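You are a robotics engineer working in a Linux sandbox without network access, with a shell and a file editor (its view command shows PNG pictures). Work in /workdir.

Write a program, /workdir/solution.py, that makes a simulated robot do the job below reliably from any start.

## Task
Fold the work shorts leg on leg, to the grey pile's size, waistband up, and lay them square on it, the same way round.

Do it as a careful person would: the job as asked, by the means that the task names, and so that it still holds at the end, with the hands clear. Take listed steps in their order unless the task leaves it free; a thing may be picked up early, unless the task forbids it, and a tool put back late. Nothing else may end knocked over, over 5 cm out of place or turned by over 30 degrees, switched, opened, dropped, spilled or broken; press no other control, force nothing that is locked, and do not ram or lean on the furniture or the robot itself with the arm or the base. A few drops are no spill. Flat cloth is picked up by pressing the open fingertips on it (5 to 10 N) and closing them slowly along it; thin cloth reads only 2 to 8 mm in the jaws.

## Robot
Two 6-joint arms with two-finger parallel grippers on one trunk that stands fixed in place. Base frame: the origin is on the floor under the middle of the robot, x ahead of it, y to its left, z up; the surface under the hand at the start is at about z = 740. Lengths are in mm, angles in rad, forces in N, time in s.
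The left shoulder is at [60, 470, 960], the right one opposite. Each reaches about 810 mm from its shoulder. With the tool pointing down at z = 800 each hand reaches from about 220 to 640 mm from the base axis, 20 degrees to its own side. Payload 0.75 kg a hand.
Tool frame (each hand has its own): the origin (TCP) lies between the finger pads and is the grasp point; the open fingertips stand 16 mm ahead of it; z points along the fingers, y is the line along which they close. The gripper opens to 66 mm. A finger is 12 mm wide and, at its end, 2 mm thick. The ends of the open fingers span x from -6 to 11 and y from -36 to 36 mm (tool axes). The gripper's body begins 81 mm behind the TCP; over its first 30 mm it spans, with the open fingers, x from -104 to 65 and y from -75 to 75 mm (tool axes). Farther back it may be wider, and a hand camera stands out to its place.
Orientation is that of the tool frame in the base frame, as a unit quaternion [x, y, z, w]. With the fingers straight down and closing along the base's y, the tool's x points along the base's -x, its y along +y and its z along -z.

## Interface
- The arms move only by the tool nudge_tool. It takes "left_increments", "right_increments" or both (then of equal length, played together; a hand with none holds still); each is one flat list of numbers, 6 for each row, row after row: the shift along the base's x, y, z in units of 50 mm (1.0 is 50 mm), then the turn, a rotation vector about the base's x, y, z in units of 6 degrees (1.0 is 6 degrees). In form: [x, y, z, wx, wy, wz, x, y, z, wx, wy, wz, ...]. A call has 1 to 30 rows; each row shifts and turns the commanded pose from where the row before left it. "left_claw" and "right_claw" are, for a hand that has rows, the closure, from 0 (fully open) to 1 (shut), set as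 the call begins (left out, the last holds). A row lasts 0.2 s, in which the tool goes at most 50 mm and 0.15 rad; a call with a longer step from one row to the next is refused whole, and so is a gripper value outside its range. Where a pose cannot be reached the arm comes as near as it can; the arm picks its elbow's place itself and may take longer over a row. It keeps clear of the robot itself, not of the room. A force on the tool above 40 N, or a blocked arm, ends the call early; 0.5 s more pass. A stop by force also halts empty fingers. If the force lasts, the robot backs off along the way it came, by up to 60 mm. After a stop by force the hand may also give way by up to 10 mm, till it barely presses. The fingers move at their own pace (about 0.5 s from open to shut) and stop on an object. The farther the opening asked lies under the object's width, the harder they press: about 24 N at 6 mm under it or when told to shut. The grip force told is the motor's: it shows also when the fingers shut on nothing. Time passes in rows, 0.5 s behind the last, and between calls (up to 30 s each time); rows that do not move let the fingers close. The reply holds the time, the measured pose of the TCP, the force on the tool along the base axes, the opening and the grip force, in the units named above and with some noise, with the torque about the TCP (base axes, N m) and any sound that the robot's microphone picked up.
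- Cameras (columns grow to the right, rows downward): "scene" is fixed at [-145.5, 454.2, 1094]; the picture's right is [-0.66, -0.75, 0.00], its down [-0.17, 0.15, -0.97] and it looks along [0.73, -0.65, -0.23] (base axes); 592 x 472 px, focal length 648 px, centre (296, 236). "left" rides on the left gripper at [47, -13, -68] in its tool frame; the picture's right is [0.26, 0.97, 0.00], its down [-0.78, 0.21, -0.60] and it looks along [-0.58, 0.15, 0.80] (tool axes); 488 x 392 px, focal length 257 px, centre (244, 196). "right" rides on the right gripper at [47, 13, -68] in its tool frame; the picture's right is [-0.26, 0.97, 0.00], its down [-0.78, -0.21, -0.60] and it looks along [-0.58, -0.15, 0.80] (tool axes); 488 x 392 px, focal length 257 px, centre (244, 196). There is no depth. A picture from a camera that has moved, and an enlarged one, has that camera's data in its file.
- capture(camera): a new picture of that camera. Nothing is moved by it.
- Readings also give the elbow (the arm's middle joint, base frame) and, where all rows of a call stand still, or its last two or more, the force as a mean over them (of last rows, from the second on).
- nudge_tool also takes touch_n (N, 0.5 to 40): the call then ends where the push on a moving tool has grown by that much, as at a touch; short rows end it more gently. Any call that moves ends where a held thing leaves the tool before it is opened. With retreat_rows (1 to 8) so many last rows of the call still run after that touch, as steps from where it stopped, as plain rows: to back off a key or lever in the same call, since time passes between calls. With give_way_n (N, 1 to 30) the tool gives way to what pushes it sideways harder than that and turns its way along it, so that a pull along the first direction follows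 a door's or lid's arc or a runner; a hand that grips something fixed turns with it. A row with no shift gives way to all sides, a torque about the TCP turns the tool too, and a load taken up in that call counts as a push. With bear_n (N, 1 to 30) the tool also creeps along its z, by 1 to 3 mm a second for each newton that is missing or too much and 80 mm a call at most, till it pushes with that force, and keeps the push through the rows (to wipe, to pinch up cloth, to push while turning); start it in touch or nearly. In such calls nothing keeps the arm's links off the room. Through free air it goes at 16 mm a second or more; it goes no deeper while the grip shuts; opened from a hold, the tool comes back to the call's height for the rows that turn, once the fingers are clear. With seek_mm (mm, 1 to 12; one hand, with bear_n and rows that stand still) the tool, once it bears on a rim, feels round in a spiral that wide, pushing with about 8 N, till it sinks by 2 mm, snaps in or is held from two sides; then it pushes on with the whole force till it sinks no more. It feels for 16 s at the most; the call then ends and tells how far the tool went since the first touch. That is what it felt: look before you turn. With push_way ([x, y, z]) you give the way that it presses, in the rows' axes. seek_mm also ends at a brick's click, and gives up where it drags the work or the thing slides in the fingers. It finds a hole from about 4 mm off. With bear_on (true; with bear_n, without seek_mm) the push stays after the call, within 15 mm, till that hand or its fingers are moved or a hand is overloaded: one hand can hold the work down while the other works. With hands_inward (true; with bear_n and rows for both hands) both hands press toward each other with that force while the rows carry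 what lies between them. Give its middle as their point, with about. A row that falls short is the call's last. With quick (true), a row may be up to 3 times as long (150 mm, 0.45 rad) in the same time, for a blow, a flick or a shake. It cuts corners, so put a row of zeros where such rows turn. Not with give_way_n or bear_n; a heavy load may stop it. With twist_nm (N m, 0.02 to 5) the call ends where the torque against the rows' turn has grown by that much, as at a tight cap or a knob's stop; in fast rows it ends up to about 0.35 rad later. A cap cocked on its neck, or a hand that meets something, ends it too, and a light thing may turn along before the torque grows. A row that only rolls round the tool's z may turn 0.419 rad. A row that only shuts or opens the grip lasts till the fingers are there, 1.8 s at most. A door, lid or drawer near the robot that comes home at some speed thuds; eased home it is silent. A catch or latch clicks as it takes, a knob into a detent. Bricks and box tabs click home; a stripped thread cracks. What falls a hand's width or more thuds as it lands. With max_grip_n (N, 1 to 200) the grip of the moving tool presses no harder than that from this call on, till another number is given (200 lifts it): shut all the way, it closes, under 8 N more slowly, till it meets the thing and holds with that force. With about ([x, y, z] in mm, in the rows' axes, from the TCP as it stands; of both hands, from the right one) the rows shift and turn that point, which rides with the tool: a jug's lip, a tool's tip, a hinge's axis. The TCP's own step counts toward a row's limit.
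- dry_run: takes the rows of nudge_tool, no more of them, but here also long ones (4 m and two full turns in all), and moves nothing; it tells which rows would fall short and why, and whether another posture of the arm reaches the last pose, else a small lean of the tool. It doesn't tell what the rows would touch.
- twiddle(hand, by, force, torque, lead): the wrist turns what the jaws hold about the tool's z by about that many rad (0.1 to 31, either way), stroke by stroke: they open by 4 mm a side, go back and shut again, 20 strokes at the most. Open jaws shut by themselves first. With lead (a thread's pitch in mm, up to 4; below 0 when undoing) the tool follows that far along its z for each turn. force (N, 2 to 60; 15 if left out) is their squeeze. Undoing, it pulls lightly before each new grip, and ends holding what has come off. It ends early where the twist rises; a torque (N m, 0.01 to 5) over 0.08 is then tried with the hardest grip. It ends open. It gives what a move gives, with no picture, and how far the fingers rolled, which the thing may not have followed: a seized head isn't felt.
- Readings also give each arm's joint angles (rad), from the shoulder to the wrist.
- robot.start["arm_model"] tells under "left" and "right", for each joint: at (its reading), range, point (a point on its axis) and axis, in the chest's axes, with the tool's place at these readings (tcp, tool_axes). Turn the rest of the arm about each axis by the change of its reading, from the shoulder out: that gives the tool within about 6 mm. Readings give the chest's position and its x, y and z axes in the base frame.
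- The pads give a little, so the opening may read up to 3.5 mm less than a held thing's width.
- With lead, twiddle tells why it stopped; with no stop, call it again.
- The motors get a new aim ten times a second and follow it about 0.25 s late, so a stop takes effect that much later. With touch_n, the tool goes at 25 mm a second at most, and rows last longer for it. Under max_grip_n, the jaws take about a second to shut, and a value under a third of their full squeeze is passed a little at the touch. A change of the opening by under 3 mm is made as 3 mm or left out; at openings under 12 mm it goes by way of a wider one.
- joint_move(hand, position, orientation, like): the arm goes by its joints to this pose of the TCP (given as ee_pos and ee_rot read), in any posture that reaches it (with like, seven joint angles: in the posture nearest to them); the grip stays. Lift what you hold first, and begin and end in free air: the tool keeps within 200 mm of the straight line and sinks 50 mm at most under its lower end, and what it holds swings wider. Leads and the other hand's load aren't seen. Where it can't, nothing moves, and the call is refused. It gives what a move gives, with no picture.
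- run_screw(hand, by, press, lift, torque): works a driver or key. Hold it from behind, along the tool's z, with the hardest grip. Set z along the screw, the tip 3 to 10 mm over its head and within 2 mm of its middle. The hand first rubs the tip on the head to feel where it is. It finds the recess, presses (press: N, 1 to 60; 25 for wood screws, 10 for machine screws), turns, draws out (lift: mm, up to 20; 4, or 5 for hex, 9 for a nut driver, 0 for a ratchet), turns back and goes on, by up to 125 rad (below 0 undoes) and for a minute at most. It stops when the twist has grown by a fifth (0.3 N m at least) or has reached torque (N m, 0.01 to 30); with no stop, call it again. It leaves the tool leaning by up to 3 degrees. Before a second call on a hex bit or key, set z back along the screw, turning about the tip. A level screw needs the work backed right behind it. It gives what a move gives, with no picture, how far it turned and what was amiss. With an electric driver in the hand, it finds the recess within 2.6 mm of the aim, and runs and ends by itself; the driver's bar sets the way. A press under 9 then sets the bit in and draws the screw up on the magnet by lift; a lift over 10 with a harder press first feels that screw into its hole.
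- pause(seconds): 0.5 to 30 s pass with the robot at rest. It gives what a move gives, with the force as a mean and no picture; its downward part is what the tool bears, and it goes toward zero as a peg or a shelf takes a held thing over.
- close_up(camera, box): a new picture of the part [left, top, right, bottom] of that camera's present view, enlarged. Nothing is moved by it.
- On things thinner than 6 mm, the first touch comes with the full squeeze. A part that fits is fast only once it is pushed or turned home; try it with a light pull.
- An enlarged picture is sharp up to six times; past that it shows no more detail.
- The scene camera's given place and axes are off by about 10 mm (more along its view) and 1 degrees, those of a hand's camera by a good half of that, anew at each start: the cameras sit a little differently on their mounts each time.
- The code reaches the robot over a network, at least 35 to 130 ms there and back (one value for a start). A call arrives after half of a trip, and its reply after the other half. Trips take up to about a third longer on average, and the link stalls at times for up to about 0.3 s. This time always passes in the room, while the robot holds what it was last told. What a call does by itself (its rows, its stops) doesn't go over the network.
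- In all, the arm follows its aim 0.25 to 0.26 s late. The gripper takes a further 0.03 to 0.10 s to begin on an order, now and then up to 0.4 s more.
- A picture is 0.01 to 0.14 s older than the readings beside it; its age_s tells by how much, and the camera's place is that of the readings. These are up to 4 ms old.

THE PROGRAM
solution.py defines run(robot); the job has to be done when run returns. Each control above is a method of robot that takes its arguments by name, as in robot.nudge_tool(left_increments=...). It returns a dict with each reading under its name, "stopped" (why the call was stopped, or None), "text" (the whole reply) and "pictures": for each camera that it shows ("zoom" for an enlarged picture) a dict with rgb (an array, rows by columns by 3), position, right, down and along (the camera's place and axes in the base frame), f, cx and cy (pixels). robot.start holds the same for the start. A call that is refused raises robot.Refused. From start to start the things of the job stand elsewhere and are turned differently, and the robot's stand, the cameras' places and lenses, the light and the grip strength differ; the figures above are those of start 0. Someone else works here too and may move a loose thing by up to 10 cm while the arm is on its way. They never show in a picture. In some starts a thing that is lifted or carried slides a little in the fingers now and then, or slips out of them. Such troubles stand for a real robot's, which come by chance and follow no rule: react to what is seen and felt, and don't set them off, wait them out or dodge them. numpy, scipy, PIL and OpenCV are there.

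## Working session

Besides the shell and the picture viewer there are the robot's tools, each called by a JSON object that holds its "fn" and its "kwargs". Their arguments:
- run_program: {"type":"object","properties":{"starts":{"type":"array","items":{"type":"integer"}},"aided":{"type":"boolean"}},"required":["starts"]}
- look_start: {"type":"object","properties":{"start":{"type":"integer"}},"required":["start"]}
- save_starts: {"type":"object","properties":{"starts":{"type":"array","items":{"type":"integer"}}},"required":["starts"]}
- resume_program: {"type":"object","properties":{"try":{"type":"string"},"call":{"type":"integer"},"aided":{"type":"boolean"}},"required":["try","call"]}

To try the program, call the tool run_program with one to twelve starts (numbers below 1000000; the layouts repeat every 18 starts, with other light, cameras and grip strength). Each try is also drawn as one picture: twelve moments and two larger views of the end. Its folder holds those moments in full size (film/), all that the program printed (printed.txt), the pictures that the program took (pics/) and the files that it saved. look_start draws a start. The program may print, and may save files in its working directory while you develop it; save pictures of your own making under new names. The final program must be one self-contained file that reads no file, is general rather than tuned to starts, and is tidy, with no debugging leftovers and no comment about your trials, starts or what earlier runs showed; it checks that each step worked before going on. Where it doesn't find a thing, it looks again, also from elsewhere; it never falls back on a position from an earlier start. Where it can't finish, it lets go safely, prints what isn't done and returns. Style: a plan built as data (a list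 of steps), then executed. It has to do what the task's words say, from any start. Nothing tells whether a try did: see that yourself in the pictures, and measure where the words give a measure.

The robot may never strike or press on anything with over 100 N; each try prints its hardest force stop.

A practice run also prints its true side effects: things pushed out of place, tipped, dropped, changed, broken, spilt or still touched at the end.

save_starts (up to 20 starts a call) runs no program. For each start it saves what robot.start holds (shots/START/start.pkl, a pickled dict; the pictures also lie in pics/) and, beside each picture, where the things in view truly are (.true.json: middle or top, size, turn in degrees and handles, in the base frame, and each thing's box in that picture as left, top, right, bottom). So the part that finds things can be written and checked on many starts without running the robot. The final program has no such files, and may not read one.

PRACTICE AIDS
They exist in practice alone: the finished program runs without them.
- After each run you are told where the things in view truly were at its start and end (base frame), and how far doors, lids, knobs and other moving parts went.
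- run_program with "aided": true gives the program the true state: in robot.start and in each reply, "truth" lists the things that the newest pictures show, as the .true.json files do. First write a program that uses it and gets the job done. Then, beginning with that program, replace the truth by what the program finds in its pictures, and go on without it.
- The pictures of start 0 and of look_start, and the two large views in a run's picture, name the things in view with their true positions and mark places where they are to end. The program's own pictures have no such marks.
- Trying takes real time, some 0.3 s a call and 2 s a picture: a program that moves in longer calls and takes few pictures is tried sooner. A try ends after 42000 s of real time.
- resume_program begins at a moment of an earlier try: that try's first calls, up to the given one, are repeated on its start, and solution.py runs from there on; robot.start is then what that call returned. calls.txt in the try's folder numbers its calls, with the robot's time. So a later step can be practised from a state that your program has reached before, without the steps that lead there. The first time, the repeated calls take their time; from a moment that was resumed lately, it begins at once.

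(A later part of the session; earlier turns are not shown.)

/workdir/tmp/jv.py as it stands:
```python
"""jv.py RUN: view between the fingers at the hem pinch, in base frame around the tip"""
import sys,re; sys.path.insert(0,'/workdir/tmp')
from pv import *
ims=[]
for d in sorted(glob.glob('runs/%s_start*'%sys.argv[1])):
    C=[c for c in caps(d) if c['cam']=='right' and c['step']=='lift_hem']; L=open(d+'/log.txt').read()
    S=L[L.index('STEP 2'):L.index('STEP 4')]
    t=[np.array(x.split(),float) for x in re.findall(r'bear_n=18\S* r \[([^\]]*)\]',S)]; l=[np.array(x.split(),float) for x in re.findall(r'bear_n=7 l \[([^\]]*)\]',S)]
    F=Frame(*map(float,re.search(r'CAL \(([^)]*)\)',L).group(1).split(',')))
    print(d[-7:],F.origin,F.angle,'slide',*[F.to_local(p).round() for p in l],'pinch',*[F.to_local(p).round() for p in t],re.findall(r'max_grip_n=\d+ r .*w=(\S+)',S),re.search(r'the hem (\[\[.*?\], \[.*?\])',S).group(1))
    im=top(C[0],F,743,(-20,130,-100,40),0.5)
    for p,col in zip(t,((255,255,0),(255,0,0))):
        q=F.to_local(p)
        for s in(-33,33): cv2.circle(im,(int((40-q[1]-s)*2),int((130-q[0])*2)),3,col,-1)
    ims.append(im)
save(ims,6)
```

```bash
cd /workdir; for s in 54 55 56 58 59 60 62 63 66 69 70 71; do echo "=== $s"; awk '/STEP 2/,/STEP 4/' runs/040_start$s/log.txt | grep -E "bear_n|max_grip_n=200" | cut -c1-130; grep "PROBE" runs/040_start$s/log.txt; done; python3 tmp/jv.py 040
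```

```text
=== 54
#31 t=40 n bear_n=7 l [233.7  85.6 742.6] F=[-1.  2. 12.] w=66.0 g=0.1 roll=-0.2 M=0.20 
#32 t=42 n bear_n=7 l [237.2  24.1 742.9] F=[-1.  6.  7.] w=65.8 g=0.0 roll=0.2 M=-0.14 
#39 t=53 n bear_n=18 r [232.8 -29.6 744.1] F=[-2. -3. 16.] w=66.0 g=0.1 roll=0.4 M=-0.53 
#40 t=55 n bear_n=18 r [233.4 -28.5 744.1] F=[-2. -7. 17.] w=65.7 g=0.1 roll=-0.3 M=0.27 
#41 t=56 n bear_n=18 r [233.9 -28.1 744.2] F=[ 1. -0. 19.] w=66.0 g=0.1 roll=0.3 M=-0.67 
#42 t=58 n bear_n=18 r [234.1 -27.8 744. ] F=[-2. -6. 18.] w=65.5 g=0.1 roll=-0.5 M=0.48 
#43 t=61 n right_claw=1,bear_n=18,max_grip_n=19 r [234.7 -26.4 743.8] F=[-1. -3. 18.] w=2.5 g=20.5 roll=-0.5 M=0.10 
#45 t=63 n right_claw=1,max_grip_n=200 r [234.7 -26.3 743.8] F=[-1. -4. 18.] w=2.5 g=20.1 
#49 t=66 n right_claw=1,max_grip_n=200 r [234.4 -29.1 786.6] F=[ 0.  1. -3.] w=2.3 g=20.3 
   PROBE hang     waist [26, -9, -197] [-2, -35, -152] neck [17, -8, 0] hem [-84, 12, -246] [151, 167, -303] span 404 w 5.3 2.3
=== 55
#31 t=40 n bear_n=7 l [229.9  83.6 742.3] F=[-0.  3. 12.] w=65.9 g=0.0 roll=-0.1 M=0.19 
#32 t=42 n bear_n=7 l [233.5  18.2 742.5] F=[-1.  6.  9.] w=65.9 g=0.0 roll=-0.0 M=-0.02 
#39 t=52 n bear_n=18 r [228.6 -32.1 744.7] F=[-2. -5. 17.] w=65.9 g=0.3 roll=0.8 M=-0.59 
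#40 t=54 n bear_n=18 r [228.8 -31.5 744.3] F=[-3. -8. 18.] w=65.9 g=0.1 roll=-0.2 M=0.06 
#41 t=58 n right_claw=1,bear_n=18,max_grip_n=19 r [230.1 -26.9 744.4] F=[ 1. -2. 21.] w=3.5 g=20.7 roll=0.6 M=-0.16 
#43 t=60 n right_claw=1,max_grip_n=200 r [230.2 -27.  744.4] F=[ 0. -1. 20.] w=3.5 g=32.8 
#47 t=64 n right_claw=1,max_grip_n=200 r [229.1 -30.2 789.3] F=[ 1.  1. -2.] w=3.5 g=33.5 
   PROBE hang     waist [-8, 29, -171] [-4, -38, -178] neck [30, -1, 1] hem [-85, -5, -246] [-62, 54, -248] span 401 w 4.3 3.5
=== 56
#33 t=42 n bear_n=7 l [231.7  79.1 743.4] F=[-3.  5. 10.] w=66.0 g=0.1 roll=-0.2 M=0.08 
#34 t=44 n bear_n=7 l [235.1  16.1 743.9] F=[-1.  6.  8.] w=66.0 g=0.0 roll=-0.3 M=-0.03 
#35 t=46 n bear_n=7 l [233.7  13.7 744.1] F=[-1.  5.  8.] w=65.8 g=0.1 roll=-0.1 M=-0.14 
#42 t=56 n bear_n=18 r [226.5 -35.3 744.9] F=[-2. -4. 18.] w=66.0 g=0.1 roll=0.5 M=-0.44 
#43 t=58 n bear_n=18 r [227.1 -34.8 745. ] F=[-1. -5. 18.] w=65.7 g=0.1 roll=-0.1 M=0.14 
#44 t=62 n right_claw=1,bear_n=18,max_grip_n=19 r [228.3 -31.5 744.8] F=[-1. -1. 18.] w=10.2 g=15.9 roll=0.3 M=-0.00 
#46 t=64 n right_claw=1,max_grip_n=200 r [228.4 -31.6 744.8] F=[-1. -2. 20.] w=4.0 g=32.6 
#50 t=69 n right_claw=1,max_grip_n=200 r [228.1 -33.9 788.2] F=[-0. -0. -3.] w=3.9 g=33.6 
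   PROBE hang     waist [5, 34, -171] [-1, -29, -176] neck [39, 2, 7] hem [-69, -25, -237] [-74, 25, -247] span 401 w 4.6 3.6
=== 58
#31 t=45 n bear_n=7 l [286.3 132.1 740.4] F=[-1.  1. 15.] w=66.1 g=0.0 roll=-0.1 M=0.26 
#32 t=48 n bear_n=7 l [289.8  68.5 740.3] F=[-2.  5.  8.] w=66.1 g=0.1 roll=0.1 M=-0.00 
#39 t=59 n bear_n=18 r [286.   16.1 744.3] F=[-2. -5. 17.] w=66.1 g=0.2 roll=0.7 M=-0.71 
#40 t=60 n bear_n=18 r [287.   17.9 744.1] F=[-2. -8. 18.] w=65.8 g=0.0 roll=-0.4 M=0.30 
#41 t=62 n bear_n=18 r [287.5  18.1 744.1] F=[ 2.  1. 19.] w=66.1 g=0.1 roll=0.3 M=-0.66 
#42 t=63 n bear_n=18 r [287.6  18.7 744.1] F=[-2. -7. 18.] w=65.8 g=0.1 roll=-0.4 M=0.27 
#43 t=67 n right_claw=1,bear_n=18,max_grip_n=19 r [288.5  22.9 744.1] F=[-0. -1. 18.] w=3.8 g=19.2 roll=-0.1 M=-0.05 
#45 t=70 n right_claw=1,max_grip_n=200 r [288.6  23.  744. ] F=[ 2.  3. 19.] w=3.5 g=31.3 
#49 t=74 n right_claw=1,max_grip_n=200 r [288.4  21.6 788.4] F=[ 0.  0. -3.] w=3.5 g=30.2 
   PROBE hang     waist [0, -7, -182] [-12, -43, -167] neck [29, -1, 13] hem [-56, -52, -244] [-73, -20, -257] span 405 w 4.9 3.1
=== 59
#31 t=42 n bear_n=7 l [281.3 134.2 738.3] F=[-2.  3. 14.] w=65.9 g=0.0 roll=-0.4 M=0.33 
#32 t=44 n bear_n=7 l [284.   71.1 738.5] F=[-2.  6.  8.] w=65.8 g=0.0 roll=0.3 M=-0.17 
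#39 t=55 n bear_n=18 r [280.9  17.8 744.2] F=[-4. -8. 18.] w=65.9 g=0.0 roll=0.6 M=-0.61 
#40 t=56 n bear_n=18 r [281.5  19.  743.9] F=[-2. -5. 16.] w=65.8 g=0.1 roll=-0.6 M=0.07 
#41 t=61 n right_claw=1,bear_n=18,max_grip_n=19 r [282.6  23.2 744.1] F=[ 1. -2. 19.] w=9.9 g=17.8 roll=0.3 M=-0.12 
#43 t=63 n right_claw=1,max_grip_n=200 r [282.7  23.5 744.1] F=[ 3.  1. 19.] w=8.5 g=29.0 
#47 t=67 n right_claw=1,max_grip_n=200 r [282.5  21.1 786.2] F=[ 2.  3. -2.] w=7.8 g=32.6 
   PROBE hang     waist [-2, 3, -173] [-8, -35, -165] neck [30, 0, 21] hem [-60, 16, -248] [-38, 45, -256] span 404 w 4.9 7.0
=== 60
#31 t=41 n bear_n=7 l [230.9 187.4 741.5] F=[-0.  0. 13.] w=66.0 g=0.1 roll=-0.5 M=0.29 
#32 t=43 n bear_n=7 l [234.9 123.5 741.7] F=[-1.  6.  9.] w=65.8 g=0.0 roll=0.2 M=-0.14 
#39 t=54 n bear_n=18 r [233.7  75.6 744.2] F=[-2. -4. 18.] w=66.0 g=0.4 roll=1.1 M=-0.75 
#40 t=56 n bear_n=18 r [234.2  76.9 743.6] F=[-2. -8. 17.] w=66.0 g=0.1 roll=-0.2 M=0.06 
#41 t=60 n right_claw=1,bear_n=18,max_grip_n=19 r [235.3  80.3 743.5] F=[-1. -1. 18.] w=3.6 g=20.6 roll=0.5 M=-0.04 
#43 t=62 n right_claw=1,max_grip_n=200 r [235.3  80.3 743.6] F=[-1. -2. 19.] w=3.6 g=20.9 
#47 t=65 n right_claw=1,max_grip_n=200 r [234.5  79.4 783.3] F=[-0.  0. -3.] w=3.6 g=20.0 
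   PROBE hang     waist [-9, -2, -178] [-17, -55, -168] neck [17, -6, 16] hem [-97, 10, -245] [-83, 44, -258] span 406 w 4.8 3.6
=== 62
#31 t=42 n bear_n=7 l [235.3  82.  744.1] F=[ 0.  2. 10.] w=66.1 g=0.0 roll=-0.4 M=0.04 
#32 t=45 n bear_n=7 l [239.3  18.8 744.6] F=[-0.  6.  8.] w=65.8 g=0.0 roll=0.0 M=-0.20 
#39 t=56 n bear_n=18 r [233.3 -32.5 743.1] F=[-3. -5. 18.] w=66.1 g=0.0 roll=0.4 M=-0.51 
#40 t=57 n bear_n=18 r [233.8 -31.7 742.9] F=[-3. -7. 19.] w=65.5 g=0.1 roll=-0.5 M=0.27 
#41 t=59 n bear_n=18 r [234.1 -30.7 742.5] F=[ 1. -2. 19.] w=66.1 g=0.2 roll=-0.1 M=-0.44 
#42 t=60 n bear_n=18 r [234.  -30.8 742.6] F=[-1. -5. 17.] w=66.1 g=0.0 roll=-0.5 M=0.17 
#43 t=64 n right_claw=1,bear_n=18,max_grip_n=19 r [235.2 -27.2 742.7] F=[ 1. -1. 19.] w=3.8 g=16.6 roll=0.0 M=-0.10 
#45 t=66 n right_claw=1,max_grip_n=200 r [235.3 -27.2 742.7] F=[ 0. -0. 21.] w=3.5 g=27.1 
#49 t=70 n right_claw=1,max_grip_n=200 r [234.7 -31.3 785.5] F=[-0.  0. -3.] w=3.5 g=26.9 
   PROBE hang     waist [-15, 19, -173] [-13, -27, -179] neck [25, 3, 4] hem [-82, 4, -241] [-38, 74, -246] span 403 w 4.5 3.5
=== 63
#31 t=40 n bear_n=7 l [282.2  32.  741.9] F=[-2.  4. 12.] w=65.9 g=0.0 roll=-0.1 M=0.34 
#32 t=43 n bear_n=7 l [287.1 -31.2 741.4] F=[-3.  7.  9.] w=65.9 g=0.0 roll=0.0 M=0.11 
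#39 t=53 n bear_n=18 r [281.9 -83.  743.8] F=[-2. -3. 18.] w=65.9 g=0.0 roll=0.4 M=-0.53 
#40 t=55 n bear_n=18 r [282.2 -82.9 743.8] F=[-3. -6. 20.] w=65.8 g=0.1 roll=-0.3 M=0.35 
#41 t=56 n bear_n=18 r [283.  -82.2 743.7] F=[-1. -4. 21.] w=65.9 g=0.1 roll=0.5 M=-0.67 
#42 t=58 n bear_n=18 r [283.3 -82.  743.8] F=[-2. -5. 18.] w=65.8 g=0.0 roll=-0.4 M=0.40 
#43 t=61 n right_claw=1,bear_n=18,max_grip_n=19 r [283.8 -79.  743.8] F=[-1. -1. 19.] w=7.4 g=19.2 roll=-0.2 M=0.08 
#45 t=63 n right_claw=1,max_grip_n=200 r [283.8 -79.  743.8] F=[-0. -1. 18.] w=7.4 g=19.4 
#49 t=68 n right_claw=1,max_grip_n=200 r [283.4 -80.5 786.6] F=[ 0. -0. -2.] w=2.4 g=29.9 
   PROBE hang     waist [28, -10, -193] [-2, -34, -162] neck [32, -3, 1] hem [-51, -26, -242] [115, 149, -302] span 399 w 5.0 2.4
=== 66
#29 t=40 n bear_n=7 l [229.5  33.2 744.5] F=[-2.  2. 12.] w=66.0 g=0.1 roll=-0.4 M=0.16 
#30 t=42 n bear_n=7 l [234.2 -30.1 745.2] F=[-2.  7.  8.] w=65.8 g=0.1 roll=0.1 M=-0.21 
#37 t=53 n bear_n=18 r [228.  -81.2 744. ] F=[-2. -5. 16.] w=66.0 g=0.1 roll=0.1 M=-0.54 
#38 t=54 n bear_n=18 r [228.5 -80.1 743.8] F=[-2. -5. 17.] w=65.8 g=0.1 roll=-0.6 M=0.17 
#39 t=59 n right_claw=1,bear_n=18,max_grip_n=19 r [230.2 -76.4 743.9] F=[ 0. -0. 20.] w=4.1 g=20.3 roll=-0.2 M=-0.10 
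#41 t=61 n right_claw=1,max_grip_n=200 r [230.2 -76.4 743.9] F=[ 0. -2. 19.] w=3.6 g=33.3 
#45 t=65 n right_claw=1,max_grip_n=200 r [228.2 -80.  786.4] F=[ 0.  0. -3.] w=3.6 g=32.8 
   PROBE hang     waist [-13, 1, -191] [-5, -36, -161] neck [29, 1, 2] hem [-48, -31, -245] [-50, 39, -249] span 403 w 4.8 3.6
=== 69
#31 t=43 n bear_n=7 l [225.5  85.2 744. ] F=[-0. -1. 11.] w=66.0 g=0.1 roll=-0.4 M=0.21 
#32 t=45 n bear_n=7 l [229.8  21.8 744.6] F=[-0.  5.  7.] w=66.0 g=0.0 roll=0.0 M=-0.15 
#41 t=58 n bear_n=18 r [225.7 -26.9 744.6] F=[-2. -7. 20.] w=66.0 g=0.3 roll=0.5 M=-0.61 
#42 t=59 n bear_n=18 r [226.4 -25.2 744.4] F=[-3. -6. 15.] w=65.5 g=0.1 roll=-0.4 M=0.29 
#43 t=61 n bear_n=18 r [227.1 -23.6 744.3] F=[ 0. -3. 22.] w=66.0 g=0.1 roll=0.1 M=-0.60 
#44 t=62 n bear_n=18 r [227.3 -23.3 744.6] F=[-2. -6. 18.] w=65.5 g=0.0 roll=-1.2 M=0.57 
#45 t=66 n right_claw=1,bear_n=18,max_grip_n=19 r [227.2 -18.5 744.4] F=[ 0. -0. 18.] w=6.2 g=24.0 roll=-0.6 M=0.08 
#47 t=68 n right_claw=1,max_grip_n=200 r [227.2 -18.4 744.4] F=[-0.  0. 18.] w=6.2 g=23.1 
#51 t=72 n right_claw=1,max_grip_n=200 r [227.7 -22.2 784.4] F=[ 0. -0. -3.] w=6.2 g=23.1 
   PROBE hang     waist [-9, -4, -182] [-7, -48, -172] neck [31, -9, 9] hem [-79, -33, -244] [-59, 3, -254] span 399 w 5.1 5.3
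=== 70
#29 t=42 n bear_n=7 l [278.3  34.1 742.7] F=[-1.  2. 10.] w=66.1 g=0.0 roll=-0.6 M=0.30 
#30 t=44 n bear_n=7 l [283.8 -32.7 743. ] F=[-3.  7.  8.] w=65.8 g=0.1 roll=-0.1 M=-0.11 
#37 t=55 n bear_n=18 r [278.5 -83.7 741.6] F=[-1. -2. 17.] w=66.1 g=0.1 roll=0.7 M=-0.56 
#38 t=56 n bear_n=18 r [278.7 -83.1 741.5] F=[-4. -6. 19.] w=65.8 g=0.1 roll=-0.2 M=0.23 
#39 t=58 n bear_n=18 r [279.6 -82.2 741.6] F=[-0. -2. 21.] w=66.1 g=0.1 roll=0.4 M=-0.57 
#40 t=59 n bear_n=18 r [279.6 -82.2 741.7] F=[-3. -4. 17.] w=66.1 g=0.1 roll=-0.3 M=0.31 
#41 t=63 n right_claw=1,bear_n=18,max_grip_n=19 r [280.9 -80.4 741.6] F=[ 0. -1. 19.] w=8.7 g=17.1 roll=-0.1 M=-0.10 
#43 t=64 n right_claw=1,max_grip_n=200 r [280.9 -80.5 741.6] F=[ 0. -2. 18.] w=8.7 g=17.6 
#47 t=69 n right_claw=1,max_grip_n=200 r [278.5 -83.8 785.4] F=[ 2.  2. -2.] w=2.6 g=26.5 
   PROBE hang     waist [37, -6, -182] [3, -35, -156] neck [35, 7, 10] hem [-46, -6, -249] [129, 147, -304] span 399 w 4.9 2.3
=== 71
#29 t=40 n bear_n=7 l [285.2 132.3 740.5] F=[ 0.  2. 16.] w=66.1 g=0.1 roll=-0.2 M=0.47 
#30 t=42 n bear_n=7 l [285.   70.7 739.8] F=[-1.  6.  9.] w=66.1 g=0.0 roll=0.1 M=0.08 
#37 t=53 n bear_n=18 r [282.6  18.7 745. ] F=[-1. -6. 17.] w=66.1 g=0.0 roll=0.4 M=-0.55 
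#38 t=54 n bear_n=18 r [283.3  20.  745. ] F=[-3. -7. 16.] w=65.5 g=0.0 roll=-0.2 M=0.35 
#39 t=55 n bear_n=18 r [284.2  20.7 745.1] F=[ 2. -0. 20.] w=66.1 g=0.0 roll=0.6 M=-0.75 
#40 t=57 n bear_n=18 r [284.5  20.7 745.2] F=[-2. -7. 17.] w=65.5 g=0.0 roll=-0.4 M=0.44 
#41 t=61 n right_claw=1,bear_n=18,max_grip_n=19 r [284.9  23.8 745.2] F=[ 2.  1. 18.] w=8.1 g=16.1 roll=-0.1 M=-0.14 
#43 t=63 n right_claw=1,max_grip_n=200 r [285.   23.8 745.3] F=[ 1.  1. 18.] w=5.8 g=27.7 
#47 t=67 n right_claw=1,max_grip_n=200 r [285.6  22.6 789.6] F=[ 3.  6. -2.] w=2.3 g=28.2 
start54 [188.   1.] 0.3 slide [46. 84.] [49. 23.] pinch [ 45. -31.] [ 45. -30.] [ 46. -29.] [ 46. -29.] [ 47. -28.] ['2.5', '2.5', '2.5', '2.3', '2.3'] [[166, -275, 743], [143, 225, 743]
start55 [184.  -2.] -0.0 slide [46. 86.] [50. 20.] pinch [ 45. -30.] [ 45. -30.] [ 46. -25.] ['3.5', '3.5', '3.5', '3.5', '3.5'] [[168, -274, 752], [128, 202, 744]
start56 [183.  -3.] -0.7 slide [48. 83.] [52. 20.] [50. 17.] pinch [ 44. -32.] [ 44. -31.] [ 46. -28.] ['10.2', '10.2', '4.0', '4.3', '3.9'] [[165, -274, 742], [131, 199, 750]
start58 [241.  47.] -0.4 slide [45. 85.] [49. 22.] pinch [ 45. -31.] [ 46. -29.] [ 47. -29.] [ 47. -28.] [ 48. -24.] ['3.8', '3.8', '3.5', '3.5', '3.5'] [[217, -219, 753], [186, 263, 744]
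start59 [235.  49.] -0.7 slide [45. 86.] [49. 23.] pinch [ 46. -31.] [ 47. -29.] [ 48. -25.] ['9.9', '9.9', '8.5', '9.0', '7.8'] [[215, -223, 743], [178, 252, 743]
start60 [188. 100.] 1.2 slide [45. 86.] [47. 23.] pinch [ 45. -25.] [ 46. -24.] [ 47. -21.] ['3.6', '3.6', '3.6', '3.6', '3.6'] [[163, -169, 743], [132, 311, 743]
start62 [191.  -2.] -0.1 slide [44. 84.] [48. 21.] pinch [ 42. -30.] [ 43. -30.] [ 43. -29.] [ 43. -29.] [ 44. -25.] ['3.8', '3.8', '3.5', '3.8', '3.5'] [[165, -274, 743], [126, 198, 741]
start63 [238. -52.] -0.2 slide [44. 84.] [49. 21.] pinch [ 44. -31.] [ 44. -31.] [ 45. -30.] [ 45. -30.] [ 46. -27.] ['7.4', '7.4', '7.4', '2.6', '2.4'] [[210, -318, 742], [191, 171, 743]
start66 [185. -50.] -0.4 slide [44. 84.] [49. 20.] pinch [ 43. -31.] [ 44. -30.] [ 45. -26.] ['4.1', '4.1', '3.6', '3.8', '3.6'] [[166, -324, 747], [127, 148, 743]
start69 [181.  -1.] 0.5 slide [45. 86.] [49. 22.] pinch [ 44. -26.] [ 45. -25.] [ 46. -23.] [ 46. -23.] [ 46. -18.] ['6.2', '6.2', '6.2', '6.2', '6.2'] [[164, -268, 755], [128, 203, 743]
start70 [234. -53.] -0.8 slide [43. 88.] [50. 21.] pinch [ 45. -30.] [ 45. -29.] [ 46. -29.] [ 46. -29.] [ 47. -27.] ['8.7', '8.7', '8.7', '7.8', '2.6'] [[215, -324, 743], [187, 160, 745]
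start71 [238.  49.] -0.9 slide [46. 84.] [47. 22.] pinch [ 45. -30.] [ 46. -28.] [ 47. -28.] [ 47. -28.] [ 47. -24.] ['8.1', '8.1', '5.8', '2.6', '2.3'] [[210, -215, 744], [191, 277, 743]
```

```bash
cd /workdir; for s in 36 37 38 39 40 42 43 44 48 50 52 53; do echo "=== $s"; awk '/STEP 2/,/STEP 4/' runs/036_start$s/log.txt | grep -E "bear_n|max_grip_n=200" | cut -c1-130; grep "PROBE" runs/036_start$s/log.txt; done
```

```text
=== 36
#31 t=41 n bear_n=7 l [230.7  85.3 743.4] F=[ 0.  2. 11.] w=65.9 g=0.0 
#32 t=44 n bear_n=7 l [235.2  20.5 743.9] F=[-2.  6.  8.] w=65.5 g=0.0 
#39 t=54 n bear_n=18 r [232.2 -27.9 744.9] F=[-2. -5. 17.] w=65.9 g=0.1 
#40 t=58 n right_claw=1,bear_n=18,max_grip_n=19 r [234.8 -24.3 744.8] F=[-1. -3. 17.] w=4.1 g=16.0 
#42 t=60 n right_claw=1,max_grip_n=200 r [234.8 -24.3 744.8] F=[-0. -3. 18.] w=3.7 g=26.2 
#46 t=65 n right_claw=1,max_grip_n=200 r [234.4 -26.7 789.3] F=[-0. -1. -3.] w=3.7 g=26.1 
   PROBE hang     waist [-9, 10, -174] [-12, -38, -175] neck [26, 0, 7] hem [-76, -19, -247] [-90, 49, -240] span 400 w 4.8 3.7
=== 37
#31 t=40 n bear_n=7 l [227.1  84.1 743.3] F=[-1.  2. 12.] w=66.0 g=0.1 
#32 t=42 n bear_n=7 l [232.8  18.  743.7] F=[-1.  5.  8.] w=65.7 g=0.0 
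#33 t=43 n bear_n=7 l [232.1  16.4 743.6] F=[ 1.  4. 10.] w=65.7 g=0.0 
#40 t=54 n bear_n=18 r [226.7 -33.1 743.8] F=[-2. -3. 16.] w=66.0 g=0.1 
#41 t=57 n right_claw=1,bear_n=18,max_grip_n=19 r [228.9 -29.9 743.4] F=[-2. -5. 19.] w=4.7 g=18.4 
#43 t=59 n right_claw=1,max_grip_n=200 r [228.9 -29.8 743.4] F=[-2. -5. 19.] w=4.7 g=18.2 
#47 t=64 n right_claw=1,max_grip_n=200 r [228.7 -33.7 785.5] F=[-1.  0. -3.] w=3.4 g=27.1 
   PROBE hang     waist [-4, 15, -175] [-11, -50, -174] neck [30, -5, 4] hem [-64, -44, -247] [-93, 0, -240] span 400 w 5.0 3.4
=== 38
#31 t=41 n bear_n=7 l [228.3  81.9 743. ] F=[ 0.  2. 11.] w=66.0 g=0.0 
#32 t=44 n bear_n=7 l [231.   14.4 743.7] F=[-3.  7. 10.] w=65.7 g=0.0 
#39 t=55 n bear_n=18 r [227.1 -36.3 744.9] F=[-0. -4. 18.] w=66.0 g=0.1 
#40 t=60 n right_claw=1,bear_n=18,max_grip_n=19 r [229.2 -31.4 744.7] F=[ 1. -2. 20.] w=3.7 g=20.7 
#42 t=62 n right_claw=1,max_grip_n=200 r [229.3 -31.4 744.7] F=[ 0. -1. 20.] w=3.5 g=33.9 
#46 t=66 n right_claw=1,max_grip_n=200 r [227.7 -33.8 789. ] F=[ 0. -1. -2.] w=3.4 g=33.0 
   PROBE hang     waist [2, 29, -179] [5, -39, -166] neck [42, 11, 4] hem [-72, -43, -242] [-88, 3, -239] span 398 w 4.7 3.4
=== 39
#31 t=40 n bear_n=7 l [228.1 132.2 742.1] F=[-0.  0.  7.] w=65.9 g=0.1 
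#32 t=42 n bear_n=7 l [232.1  65.6 742.2] F=[-2.  6.  9.] w=65.9 g=0.1 
#43 t=57 n bear_n=18 r [228.7  21.4 746.5] F=[-2. -6. 19.] w=65.9 g=0.0 
#44 t=60 n right_claw=1,bear_n=18,max_grip_n=19 r [231.2  24.2 745.6] F=[-0. -4. 20.] w=3.4 g=23.9 
#46 t=62 n right_claw=1,max_grip_n=200 r [231.2  24.3 745.6] F=[-1. -4. 18.] w=3.4 g=24.1 
#50 t=66 n right_claw=1,max_grip_n=200 r [229.8  22.5 787.5] F=[ 1.  0. -3.] w=3.4 g=23.5 
   PROBE hang     waist [-1, 24, -180] [-5, -57, -167] neck [36, -4, 9] hem [-87, -13, -241] [-71, 40, -245] span 403 w 5.1 3.4
=== 40
#31 t=43 n bear_n=7 l [285.2 133.4 740.6] F=[-1.  2. 15.] w=66.0 g=0.0 
#32 t=45 n bear_n=7 l [289.6  67.9 740.9] F=[-2.  6.  8.] w=65.7 g=0.0 
#33 t=46 n bear_n=7 l [287.7  65.1 740.5] F=[1. 4. 8.] w=65.7 g=0.1 
#40 t=57 n bear_n=18 r [284.3  15.4 744.7] F=[-1. -4. 18.] w=66.0 g=0.0 
#41 t=60 n right_claw=1,bear_n=18,max_grip_n=19 r [287.6  18.4 744.5] F=[-1. -2. 18.] w=10.8 g=15.0 
#43 t=61 n right_claw=1,max_grip_n=200 r [287.5  19.5 744.3] F=[ 2.  0. 18.] w=3.6 g=26.2 
#47 t=66 n right_claw=1,max_grip_n=200 r [287.3  17.6 789.5] F=[ 1.  2. -2.] w=3.3 g=25.2 
   PROBE hang     waist [-1, 21, -179] [-11, -25, -171] neck [32, 2, 15] hem [-90, -46, -235] [-89, 11, -238] span 400 w 5.1 3.3
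=== 42
#31 t=43 n bear_n=7 l [231.  187.4 740.8] F=[ 1.  0. 12.] w=66.0 g=0.1 
#32 t=46 n bear_n=7 l [232.9 121.4 740.8] F=[-1.  5.  9.] w=66.0 g=0.1 
#39 t=57 n bear_n=18 r [233.7  74.  744.6] F=[-1. -5. 19.] w=66.0 g=0.0 
#40 t=61 n right_claw=1,bear_n=18,max_grip_n=19 r [237.   77.6 744.1] F=[-0. -3. 19.] w=6.0 g=19.8 
#42 t=63 n right_claw=1,max_grip_n=200 r [237.   77.7 744.1] F=[-0. -4. 18.] w=6.0 g=19.9 
#46 t=68 n right_claw=1,max_grip_n=200 r [235.2  77.6 788.4] F=[-0. -0. -2.] w=4.0 g=32.7 
   PROBE hang     waist [35, -7, -175] [-22, -38, -168] neck [18, -2, 18] hem [-46, 44, -244] [160, 142, -304] span 401 w 4.5 3.8
=== 43
#29 t=42 n bear_n=7 l [286.8  32.7 742.6] F=[-3.  3. 12.] w=66.1 g=0.1 
#30 t=44 n bear_n=7 l [291.9 -32.1 742.8] F=[-2.  9.  9.] w=66.1 g=0.1 
#31 t=45 n bear_n=7 l [290.7 -36.4 742.9] F=[-1.  7.  8.] w=65.7 g=0.1 
#38 t=56 n bear_n=18 r [282.7 -87.  742.3] F=[-0. -3. 19.] w=66.1 g=0.1 
#39 t=60 n right_claw=1,bear_n=18,max_grip_n=19 r [285.1 -84.6 742.1] F=[-2. -4. 19.] w=3.8 g=19.5 
#41 t=63 n right_claw=1,max_grip_n=200 r [285.1 -84.5 742.1] F=[-2. -4. 20.] w=3.4 g=30.9 
#45 t=67 n right_claw=1,max_grip_n=200 r [283.7 -86.5 787.3] F=[ 2.  3. -3.] w=3.4 g=31.6 
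   PROBE hang     waist [0, 27, -182] [-2, -46, -159] neck [31, 6, 1] hem [-59, -54, -243] [-84, -7, -242] span 400 w 4.9 3.4
=== 44
#31 t=43 n bear_n=7 l [234.   82.8 743.6] F=[-1.  3. 12.] w=66.0 g=0.0 
#32 t=45 n bear_n=7 l [238.7  18.1 744.1] F=[-2.  7.  8.] w=66.0 g=0.0 
#39 t=56 n bear_n=18 r [234.4 -32.5 742.5] F=[-1. -4. 17.] w=66.0 g=0.0 
#40 t=60 n right_claw=1,bear_n=18,max_grip_n=19 r [235.6 -29.  742.3] F=[-0. -3. 17.] w=6.5 g=20.2 
#42 t=62 n right_claw=1,max_grip_n=200 r [235.6 -28.7 742.3] F=[-1. -1. 17.] w=5.4 g=32.6 
#46 t=67 n right_claw=1,max_grip_n=200 r [233.7 -30.9 786. ] F=[ 0. -0. -2.] w=5.4 g=33.3 
   PROBE hang     waist [-11, 13, -180] [-18, -38, -169] neck [28, -2, 11] hem [-86, -3, -227] [-36, 55, -252] span 402 w 4.8 5.1
=== 48
#31 t=41 n bear_n=7 l [231.2  33.7 744.2] F=[-0.  3. 12.] w=66.1 g=0.1 
#32 t=43 n bear_n=7 l [235.4 -32.3 745.1] F=[-3.  7.  8.] w=65.8 g=0.0 
#39 t=53 n bear_n=18 r [228.6 -83.3 743.7] F=[-1. -4. 17.] w=66.1 g=0.0 
#40 t=58 n right_claw=1,bear_n=18,max_grip_n=19 r [231.1 -79.6 743.7] F=[-1. -5. 19.] w=3.9 g=19.9 
#42 t=60 n right_claw=1,max_grip_n=200 r [231.1 -79.5 743.7] F=[-0. -4. 20.] w=3.4 g=33.2 
#46 t=65 n right_claw=1,max_grip_n=200 r [229.  -82.7 788.1] F=[ 2.  2. -4.] w=3.4 g=33.3 
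   PROBE hang     waist [-4, 22, -178] [-6, -46, -169] neck [29, 5, 10] hem [-59, -42, -249] [-87, 0, -243] span 403 w 4.5 3.4
=== 50
#31 t=44 n bear_n=7 l [282.7  33.9 743.4] F=[-1.  4. 11.] w=65.9 g=0.0 
#32 t=46 n bear_n=7 l [289.1 -31.9 743.8] F=[-3.  8.  8.] w=65.8 g=0.0 
#33 t=47 n bear_n=7 l [287.2 -37.2 743.8] F=[2. 1. 9.] w=65.8 g=0.2 
#40 t=58 n bear_n=18 r [280.6 -87.3 742.5] F=[-1. -3. 17.] w=65.9 g=0.0 
#41 t=61 n right_claw=1,bear_n=18,max_grip_n=19 r [283.1 -84.6 742.5] F=[-1. -1. 20.] w=12.3 g=16.3 
#43 t=64 n right_claw=1,max_grip_n=200 r [283.3 -83.9 742.3] F=[ 0. -2. 19.] w=9.9 g=31.2 
#47 t=67 n right_claw=1,max_grip_n=200 r [283.2 -86.  786.2] F=[ 3.  2. -3.] w=7.8 g=24.2 
   PROBE hang     waist [-8, 5, -178] [-11, -34, -168] neck [30, 9, 14] hem [-53, -47, -239] [-78, -21, -244] span 403 w 4.8 6.2
=== 52
#31 t=41 n bear_n=7 l [281.4  31.5 742.1] F=[-1.  1. 13.] w=65.9 g=0.2 
#32 t=43 n bear_n=7 l [284.9 -35.3 742.8] F=[-3.  8.  8.] w=65.9 g=0.1 
#33 t=44 n bear_n=7 l [284.1 -36.5 742.8] F=[-1.  7.  9.] w=65.9 g=0.1 
#40 t=55 n bear_n=18 r [277.5 -86.9 742. ] F=[-3. -6. 17.] w=65.9 g=0.0 
#41 t=59 n right_claw=1,bear_n=18,max_grip_n=19 r [279.7 -84.9 741.9] F=[-2. -4. 19.] w=10.9 g=18.5 
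#43 t=61 n right_claw=1,max_grip_n=200 r [279.7 -84.5 741.9] F=[ 0. -3. 18.] w=3.5 g=33.0 
#47 t=66 n right_claw=1,max_grip_n=200 r [279.  -87.4 785.3] F=[ 1.  2. -3.] w=3.5 g=33.1 
=== 53
#29 t=41 n bear_n=7 l [286.2 132.2 740.2] F=[-0.  1. 13.] w=65.9 g=0.0 
#30 t=43 n bear_n=7 l [288.   69.3 739.5] F=[-3.  5.  8.] w=65.9 g=0.1 
#31 t=44 n bear_n=7 l [286.9  62.9 739.8] F=[-2.  5.  6.] w=65.9 g=0.0 
#38 t=55 n bear_n=18 r [285.6  14.8 744.9] F=[-3. -8. 17.] w=65.9 g=0.0 
#39 t=60 n right_claw=1,bear_n=18,max_grip_n=19 r [287.9  19.7 744.8] F=[ 0. -1. 17.] w=4.0 g=17.7 
#41 t=62 n right_claw=1,max_grip_n=200 r [287.9  19.9 744.8] F=[ 1.  1. 18.] w=3.4 g=33.0 
#45 t=66 n right_claw=1,max_grip_n=200 r [288.4  18.2 791.8] F=[ 1. -0. -3.] w=3.4 g=33.0 
   PROBE hang     waist [-2, 25, -172] [-3, -43, -166] neck [30, 10, 15] hem [-84, 4, -242] [-67, 47, -245] span 401 w 4.6 3.4
```

```bash
cd /workdir; cat tmp/lv.sh; cat tmp/lv.py 2>/dev/null | head -60; for s in 55 56 58 59 60 62 66 69; do echo "=== $s"; grep -E "NECK|HALVED|PLACE|GRIPS|INPILE|PUSH|FAIL|HOME|SHORT|BERTH" runs/040_start$s/log.txt | cut -c1-200; done
```

```text
#!/bin/sh
# lv.sh RUNDIR...: last two left views in pile frame + hang and end scene crops
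cd /workdir; python3 - "$@" <<'P'
import sys; sys.path.insert(0,'tmp')
from pv import *
ims=[]
for d in sys.argv[1:]:
    C=caps('runs/'+d); L=[c for c in C if c['cam']=='left' and c['step'] in('lay_on_pile','return_pile')]; R=[c for c in L if c['step']=='return_pile']; L=[R[0],R[-1]] if R else L[-2:]
    ims+=[top(c,pileframe(c),788,(-190,190,-210,210),1.0) for c in L]
    S=[c for c in C if c['cam']=='scene' and c['step']=='lay_on_pile'][:2]
    for c,box in zip(S,((300,40,592,400),(280,190,592,420))): ims.append(np.array(Image.open(c['file']).convert('RGB').crop(box).resize((420,380),Image.LANCZOS)))
save(ims,4)
P
for d in "$@"; do grep -E "INPILE|FAIL|CRASH|SHORT|stopped" runs/$d/log.txt | cut -c1-220; done
=== 55
   BERTH (392,476,2.2) (402,152,0.0)
   NECK (563,-14,1.6)
#80 t=115 n left_claw=0.6 l [530.3 314.6 763.5] F=[ 1.  0. -2.] w=26.1 g=0.0 r [262.2 -23.6 756.5] F=[-0.  0. -1.] w=26.5 g=0.0  SHORT right hand out of reach, approached as far as the arm can: row 1 
   HALVED (190,0,43.8) [[6, -298], [4, -301], [466, -167], [480, -188]] neck [469.   4.] top 777.0
   PLACE (271,-123,29.0) 569
   HALVED (277,-122,27.7) [[8, -306], [5, -306], [461, -174], [473, -196]] neck [465.  -1.] top 775.0
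   PUSH (392,477,1.8) (398,314,2.3) [-4. -3. -1.  0.  2.]
   PUSH (397,310,3.2) (402,152,0.0) [ 3.  4.  5.  6.  7.  8.  9. 10. 11.]
   GRIPS {'left': -36.0, 'right': np.float64(-234.26657091026408)} {'right': np.float64(-8.0), 'left': np.float64(0.0)}
   INPILE the shorts corners [[97, -171], [161, -153], [190, 126], [84, 83]] own [[97, -171], [146, -164], [142, -45], [189, -68]] neck [190, 126] top 1056.0
   INPILE END corners [[-139, -117], [72, -141], [115, 166], [-127, 160]] own [[49, -161], [75, -137], [114, -24], [124, -27]] neck [115, 166] top 805.0
   PUSH (399,150,-4.3) (397,312,3.5) [31. 24. 17.  9.  2.]
   PUSH (406,336,9.7) (392,473,1.8) [-15. -16. -17. -19. -20. -21. -22. -23. -25.]
   INPILE END corners [[-139, -118], [71, -141], [114, 166], [-128, 160]] own [[46, -156], [75, -136], [114, -23], [124, -26]] neck [114, 166] top 804.0
HOME (392,477,1.8) (402,488,6.5)
=== 56
   BERTH (438,472,-0.4) (413,173,-8.0)
   NECK (559,-21,-7.8)
   HALVED (192,-16,44.7) [[5, -305], [15, -307], [480, -167], [473, -183]] neck [472.   7.] top 776.0
   PLACE (265,-105,29.0) 572
   HALVED (272,-101,26.8) [[6, -304], [17, -305], [474, -175], [468, -190]] neck [470.   1.] top 776.0
   PUSH (439,473,-0.8) (431,322,-5.1) [11. 11. 10.  9.  8.]
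   PUSH (432,317,-4.2) (415,178,-10.0) [ 7.  9. 11. 12. 14. 16. 18. 19. 21.]
   PUSH (411,182,-8.5) (409,153,-2.0) [-123. -111. -100.  -88.  -76.  -64.  -52.  -41.  -29.]
   GRIPS {'left': -36.0, 'right': np.float64(-226.16681567337895)} {'right': np.float64(-2.0), 'left': np.float64(0.0)}
   INPILE the shorts corners [[101, -163], [162, -160], [200, 124], [89, 98]] own [[101, -163], [151, -170], [151, -45], [190, -68]] neck [200, 124] top 1055.0
   INPILE END corners [[-128, -127], [67, -152], [126, 160], [-126, 156]] own [[40, -155], [73, -145], [143, -17], [126, -33]] neck [125, 157] top 815.0
   PUSH (407,161,-6.3) (424,315,-6.0) [-0.  0.  1.  1.  2.]
   PUSH (440,340,-3.9) (447,469,-2.8) [ 9.  8.  6.  5.  3.  1. -0. -2. -3.]
   INPILE END corners [[-129, -127], [66, -152], [127, 160], [-125, 157]] own [[39, -155], [72, -144], [144, -17], [125, -33]] neck [126, 157] top 815.0
HOME (439,473,-0.8) (462,493,1.2)
=== 58
   BERTH (504,534,-1.5) (424,202,-18.0)
   NECK (588,34,-7.7)
   HALVED (189,8,44.5) [[1, -304], [7, -308], [480, -177], [475, -178]] neck [470.  13.] top 770.0
   PLACE (277,-63,29.0) 603
   HALVED (286,-68,28.8) [[4, -305], [8, -307], [472, -188], [468, -190]] neck [471.   7.] top 770.0
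   PUSH (507,533,-0.6) (480,364,-15.3) [41. 35. 29. 23. 17.]
   PUSH (477,347,-14.0) (432,195,-18.0) [19. 16. 14. 11.  9.  6.  4.  1. -1.]
   PUSH (434,199,-15.8) (428,183,-14.0) [ 708.  523.  334.  149.  -35. -219. -406. -596. -777.]
   PUSH (431,187,-14.9) (396,173,-4.0) [ 2661.  2441.   956.   312.   -13.  -375. -1237. -3269. -2581.]
FAIL the pile did not reach the middle of the bench
   INPILE END corners [[257, -382], [392, 84], [220, 177], [16, -244]] own [[257, -382], [262, -379], [392, 84], [390, 78]] neck [220, 177] top 770.0
HOME (507,533,-0.6) (417,130,-31.5)
=== 59
   BERTH (403,534,1.8) (402,152,0.0)
   NECK (575,38,3.8)
   HALVED (181,11,44.3) [[6, -315], [4, -310], [477, -182], [475, -186]] neck [473.   7.] top 768.0
   PLACE (295,-109,29.0) 597
   HALVED (297,-113,29.0) [[10, -318], [9, -313], [472, -194], [470, -198]] neck [472.  -2.] top 766.0
   PUSH (403,537,1.6) (404,344,-0.7) [7. 5. 4. 3. 1.]
   PUSH (408,342,0.9) (405,157,-2.0) [9. 8. 7. 6. 5. 4. 3. 3. 2.]
   GRIPS {'left': -36.0, 'right': np.float64(-220.7344772010587)} {'right': np.float64(-18.0), 'left': np.float64(0.0)}
   INPILE the shorts corners [[108, -185], [150, -157], [171, 148], [97, 93]] own [[108, -185], [138, -166], [139, -34], [181, -46]] neck [171, 148] top 1067.0
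   INPILE END corners [[52, -153], [120, 165], [-129, 158], [-147, -126]] own [[6, -172], [52, -153], [131, -28], [129, -29]] neck [120, 165] top 817.0
   PUSH (405,166,-5.5) (406,349,2.2) [26. 20. 14.  9.  3.]
   PUSH (407,370,3.9) (403,533,-2.4) [ -9. -10. -11. -12. -13. -14. -15. -17. -18.]
   INPILE END corners [[-147, -125], [52, -153], [120, 167], [-130, 159]] own [[6, -171], [52, -153], [132, -26], [130, -27]] neck [120, 167] top 817.0
HOME (403,537,1.6) (400,532,-4.6)
=== 60
   BERTH (324,617,3.0) (389,134,8.0)
   NECK (599,102,7.5)
   HALVED (191,27,44.2) [[-12, -311], [-9, -312], [470, -192], [466, -195]] neck [464.  -2.] top 767.0
   PLACE (297,-122,29.0) 594
   HALVED (299,-122,28.3) [[-12, -315], [-10, -315], [459, -206], [454, -208]] neck [459. -11.] top 765.0
   PUSH (326,620,2.5) (351,376,8.5) [-13. -11.  -8.  -6.  -4.]
   PUSH (351,364,11.3) (371,249,9.3) [7. 7. 6. 5. 5.]
   PUSH (370,251,13.1) (388,142,6.0) [24. 23. 23. 22. 22. 22. 21. 21. 21.]
#153 t=230 n left_claw=1,bear_n=18,max_grip_n=19 l [518.  -79.7 747.8] F=[-3.  4. 15.] w=7.6 g=17.0 r [ 607.8 -228.3  755.9] F=[-2.  1. 18.] w=6.2 g=25.4 roll=0.5 M=0.07 roll=-1.0 M=0.07  SHORT left h
   GRIPS {'left': -36.0, 'right': np.float64(-224.89192086699683)} {'right': np.float64(-16.0), 'left': np.float64(0.0)}
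   INPILE the shorts corners [[106, -170], [147, -160], [186, 130], [108, 102]] own [[105, -169], [127, -161], [142, -52], [192, -64]] neck [186, 130] top 1057.0
   INPILE END corners [[-138, -118], [74, -144], [129, 161], [-123, 152]] own [[37, -161], [74, -144], [140, -31], [131, -35]] neck [129, 161] top 807.0
   PUSH (381,144,2.1) (364,380,5.3) [9. 7. 5. 2. 0.]
   PUSH (359,388,9.1) (347,502,3.3) [-19. -18. -17. -17. -16.]
   PUSH (353,515,6.1) (346,616,2.5) [-11. -11. -11. -12. -12. -13. -13. -13. -14.]
   INPILE END corners [[-139, -118], [75, -143], [127, 163], [-125, 153]] own [[36, -161], [75, -143], [140, -30], [130, -33]] neck [127, 163] top 807.0
HOME (326,620,2.5) (357,629,3.6)
=== 62
   BERTH (343,489,3.0) (389,134,8.0)
   NECK (558,-15,1.0)
   HALVED (184,-5,43.7) [[2, -309], [-1, -298], [469, -172], [476, -188]] neck [469.   3.] top 764.0
   PLACE (276,-134,29.0) 570
   HALVED (280,-135,27.8) [[1, -312], [-1, -301], [462, -178], [469, -194]] neck [461.  -2.] top 764.0
   PUSH (340,491,2.3) (360,312,9.0) [-20. -16. -13.  -9.  -5.]
   PUSH (363,321,10.3) (389,134,8.0) [18. 14. 11.  8.  4.  1. -2. -6. -9.]
   GRIPS {'left': -36.0, 'right': np.float64(-225.1443396148677)} {'right': np.float64(-6.0), 'left': np.float64(2.0)}
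   INPILE the shorts corners [[143, -169], [149, -166], [193, 147], [124, 126]] own [[143, -169], [170, -139], [156, -28], [194, -44]] neck [193, 147] top 1067.0
   INPILE END corners [[-131, -111], [61, -154], [125, 171], [-129, 163]] own [[61, -154], [87, -123], [132, -13], [134, -20]] neck [125, 171] top 802.0
   PUSH (384,144,5.6) (369,316,3.9) [-3. -3. -3. -3. -3.]
   PUSH (370,330,9.7) (360,487,-1.7) [-29. -28. -27. -26. -24. -23. -22. -21. -21.]
   INPILE END corners [[-132, -109], [58, -155], [128, 169], [-126, 165]] own [[58, -155], [86, -124], [132, -15], [135, -22]] neck [128, 169] top 802.0
HOME (340,491,2.3) (365,499,5.1)
=== 66
   BERTH (374,437,-4.8) (389,134,8.0)
   NECK (495,-45,-17.7)
   HALVED (182,-24,44.5) [[21, -316], [0, -299], [472, -190], [486, -170]] neck [477.   5.] top 767.0
   PLACE (276,-134,29.0) 570
   HALVED (280,-135,28.1) [[24, -318], [3, -302], [464, -202], [479, -183]] neck [474.  -5.] top 766.0
   PUSH (377,441,-4.9) (374,287,2.6) [-19. -18. -16. -15. -14.]
   PUSH (373,293,5.7) (388,142,6.0) [ 2.  1.  1.  0. -1. -1. -2. -3. -3.]
#138 t=213 n left_claw=1,bear_n=18,max_grip_n=19 l [511.  -91.6 750.4] F=[-1.  2. 18.] w=7.7 g=17.5 r [ 589.6 -233.3  751.5] F=[-2. -0. 18.] w=8.4 g=17.3 roll=0.5 M=0.09 roll=-0.6 M=-0.04  SHORT left 
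   GRIPS {'left': -36.0, 'right': np.float64(-218.79299811603408)} {'right': np.float64(-8.0), 'left': np.float64(0.0)}
   INPILE the shorts corners [[114, -175], [156, -138], [187, 137], [93, 120]] own [[114, -175], [134, -140], [145, -54], [177, -46]] neck [178, 132] top 1064.0
   INPILE END corners [[-150, -115], [64, -130], [121, 157], [-132, 170]] own [[13, -154], [64, -130], [100, -45], [116, -27]] neck [120, 152] top 811.0
   PUSH (388,144,3.0) (381,291,2.3) [-1. -1. -2. -2. -2.]
   PUSH (374,296,4.0) (377,437,-6.9) [-24. -24. -25. -25. -26. -27. -28. -28. -29.]
   INPILE END corners [[63, -129], [119, 157], [-133, 171], [-151, -114]] own [[11, -152], [63, -129], [99, -45], [115, -26]] neck [119, 153] top 811.0
HOME (377,441,-4.9) (384,438,-3.0)
=== 69
   BERTH (420,506,5.9) (413,173,-8.0)
   NECK (547,2,-5.1)
   HALVED (185,-16,44.8) [[4, -318], [1, -298], [466, -193], [481, -196]] neck [477.  -5.] top 766.0
   PLACE (265,-105,29.0) 572
   HALVED (267,-99,27.5) [[8, -320], [-4, -293], [461, -202], [471, -207]] neck [471. -11.] top 765.0
   PUSH (420,509,4.9) (426,341,-1.1) [12. 12. 12. 13. 13.]
   PUSH (424,336,0.0) (413,173,-8.0) [14. 15. 16. 16. 17. 17. 18. 19. 19.]
   PUSH (409,180,-6.8) (408,162,-4.0) [-257. -206. -155. -103.  -52.   -1.   50.  101.  153.]
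   GRIPS {'left': -36.0, 'right': np.float64(-224.94793016993498)} {'right': np.float64(-4.0), 'left': np.float64(0.0)}
   INPILE the shorts corners [[125, -178], [163, -146], [171, 132], [94, 109]] own [[125, -178], [153, -140], [145, -48], [188, -64]] neck [171, 132] top 1055.0
   INPILE END corners [[-139, -131], [34, -161], [112, 164], [-147, 147]] own [[34, -161], [63, -121], [106, -30], [125, -31]] neck [112, 164] top 806.0
   PUSH (406,169,-5.7) (418,337,-2.5) [6. 6. 6. 7. 7.]
   PUSH (429,358,0.5) (424,505,2.9) [7. 6. 6. 6. 6. 5. 5. 5. 5.]
   INPILE END corners [[-139, -132], [32, -158], [111, 164], [-148, 148]] own [[32, -158], [63, -120], [105, -30], [124, -30]] neck [111, 164] top 806.0
HOME (420,509,4.9) (431,500,3.4)
```

```bash
cd /workdir; tmp/lv.sh 040_start55 040_start56 040_start59 040_start60 >/dev/null; cp tmp/m1.png tmp/m2.png; tmp/lv.sh 040_start62 040_start66 040_start69 > /dev/null; cat tmp/pv.py
```

```text
"""pv.py cols rundir:n[:z] ... : calibrated top views in the true pile frame (or BOX=base), with truth overlays"""
import sys,json,glob,os; sys.path.insert(0,'/workdir/dev'); sys.path.insert(0,'/workdir/tmp')
from sol import *
from PIL import Image
def load(f):
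    p={k:(np.array(v) if isinstance(v,list) else v) for k,v in json.load(open(f[:-4]+'.json')).items()}
    p['rgb']=np.array(Image.open(f).convert('RGB')); return p
def caps(d):
    C=[json.loads(l) for l in open(d+'/caps.jsonl')]; F=[f for f in sorted(glob.glob(d+'/pics/*.png')) if not os.path.basename(f).startswith('000')]
    F=F[-len(C):]
    for c,f in zip(C,F): c['file']=f; assert c['cam'] in f,(c['cam'],f)
    return C
def T(c,name): return sorted([t for t in c.get('truth') or [] if t['name']==name],key=lambda t:-t['centre'][2])
def pileframe(c):
    P=T(c,'folded shorts'); return Frame(*P[0]['centre'][:2],P[0]['yaw']+90) if P else None
def top(c,F,z,box=(-200,200,-220,220),s=1.0):
    v=View(c['cam'],load(c['file']),c); e=np.array(c['errors'][c['cam']])
    U,V=np.meshgrid(np.arange(0,489,8.),np.arange(0,393,8.)); px=np.c_[U.ravel(),V.ravel()]
    L=F.to_local(v.on_plane(px,z,e)); ok=np.abs(L).max(1)<900
    to=lambda L:np.c_[(box[3]-np.atleast_2d(L)[:,1])/s,(box[1]-np.atleast_2d(L)[:,0])/s]
    H=cv2.findHomography(px[ok]-.5,to(L[ok]))[0]
    im=cv2.warpPerspective(v.rgb,H,(int((box[3]-box[2])/s),int((box[1]-box[0])/s)),flags=cv2.INTER_CUBIC)
    im=np.clip(im*(150/np.percentile(im,80)),0,255).astype('u1')
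    for t,col in zip(T(c,'folded shorts'),((255,255,0),(255,128,0))):
        f=Frame(*t['centre'][:2],t['yaw']+90); cv2.polylines(im,[np.rint(to(F.to_local(f.to_base([(139,158.5),(-139,158.5),(-139,-158.5),(139,-158.5)])))).astype('i4')],True,col,1)
    for t in T(c,'work shorts'):
        for p,col in [(p,(255,0,255)) for p in t['corners']]+[(p,(255,0,0)) for p in t['own_corners']]+[(t['neck'],(0,255,255))]:
            cv2.circle(im,tuple(int(x) for x in to(F.to_local(p))[0]),3,col,-1)
    cv2.putText(im,c['file'][5:].replace('/pics',''),(5,12),0,.4,(255,255,255))
    return im
def save(ims,c):
    while len(ims)%c: ims.append(ims[0]*0)
    Image.fromarray(np.vstack([np.hstack(ims[i:i+c]) for i in range(0,len(ims),c)])).save('/workdir/tmp/m1.png')
if __name__=='__main__':
    ims=[]
    for a in sys.argv[2:]:
        d,n,*z=a.split(':'); c=[c for c in caps('runs/'+d) if c['n']==int(n)][0]
        ims.append(top(c,pileframe(c),float(z[0]) if z else 785,s=0.85))
    save(ims,int(sys.argv[1]))
```

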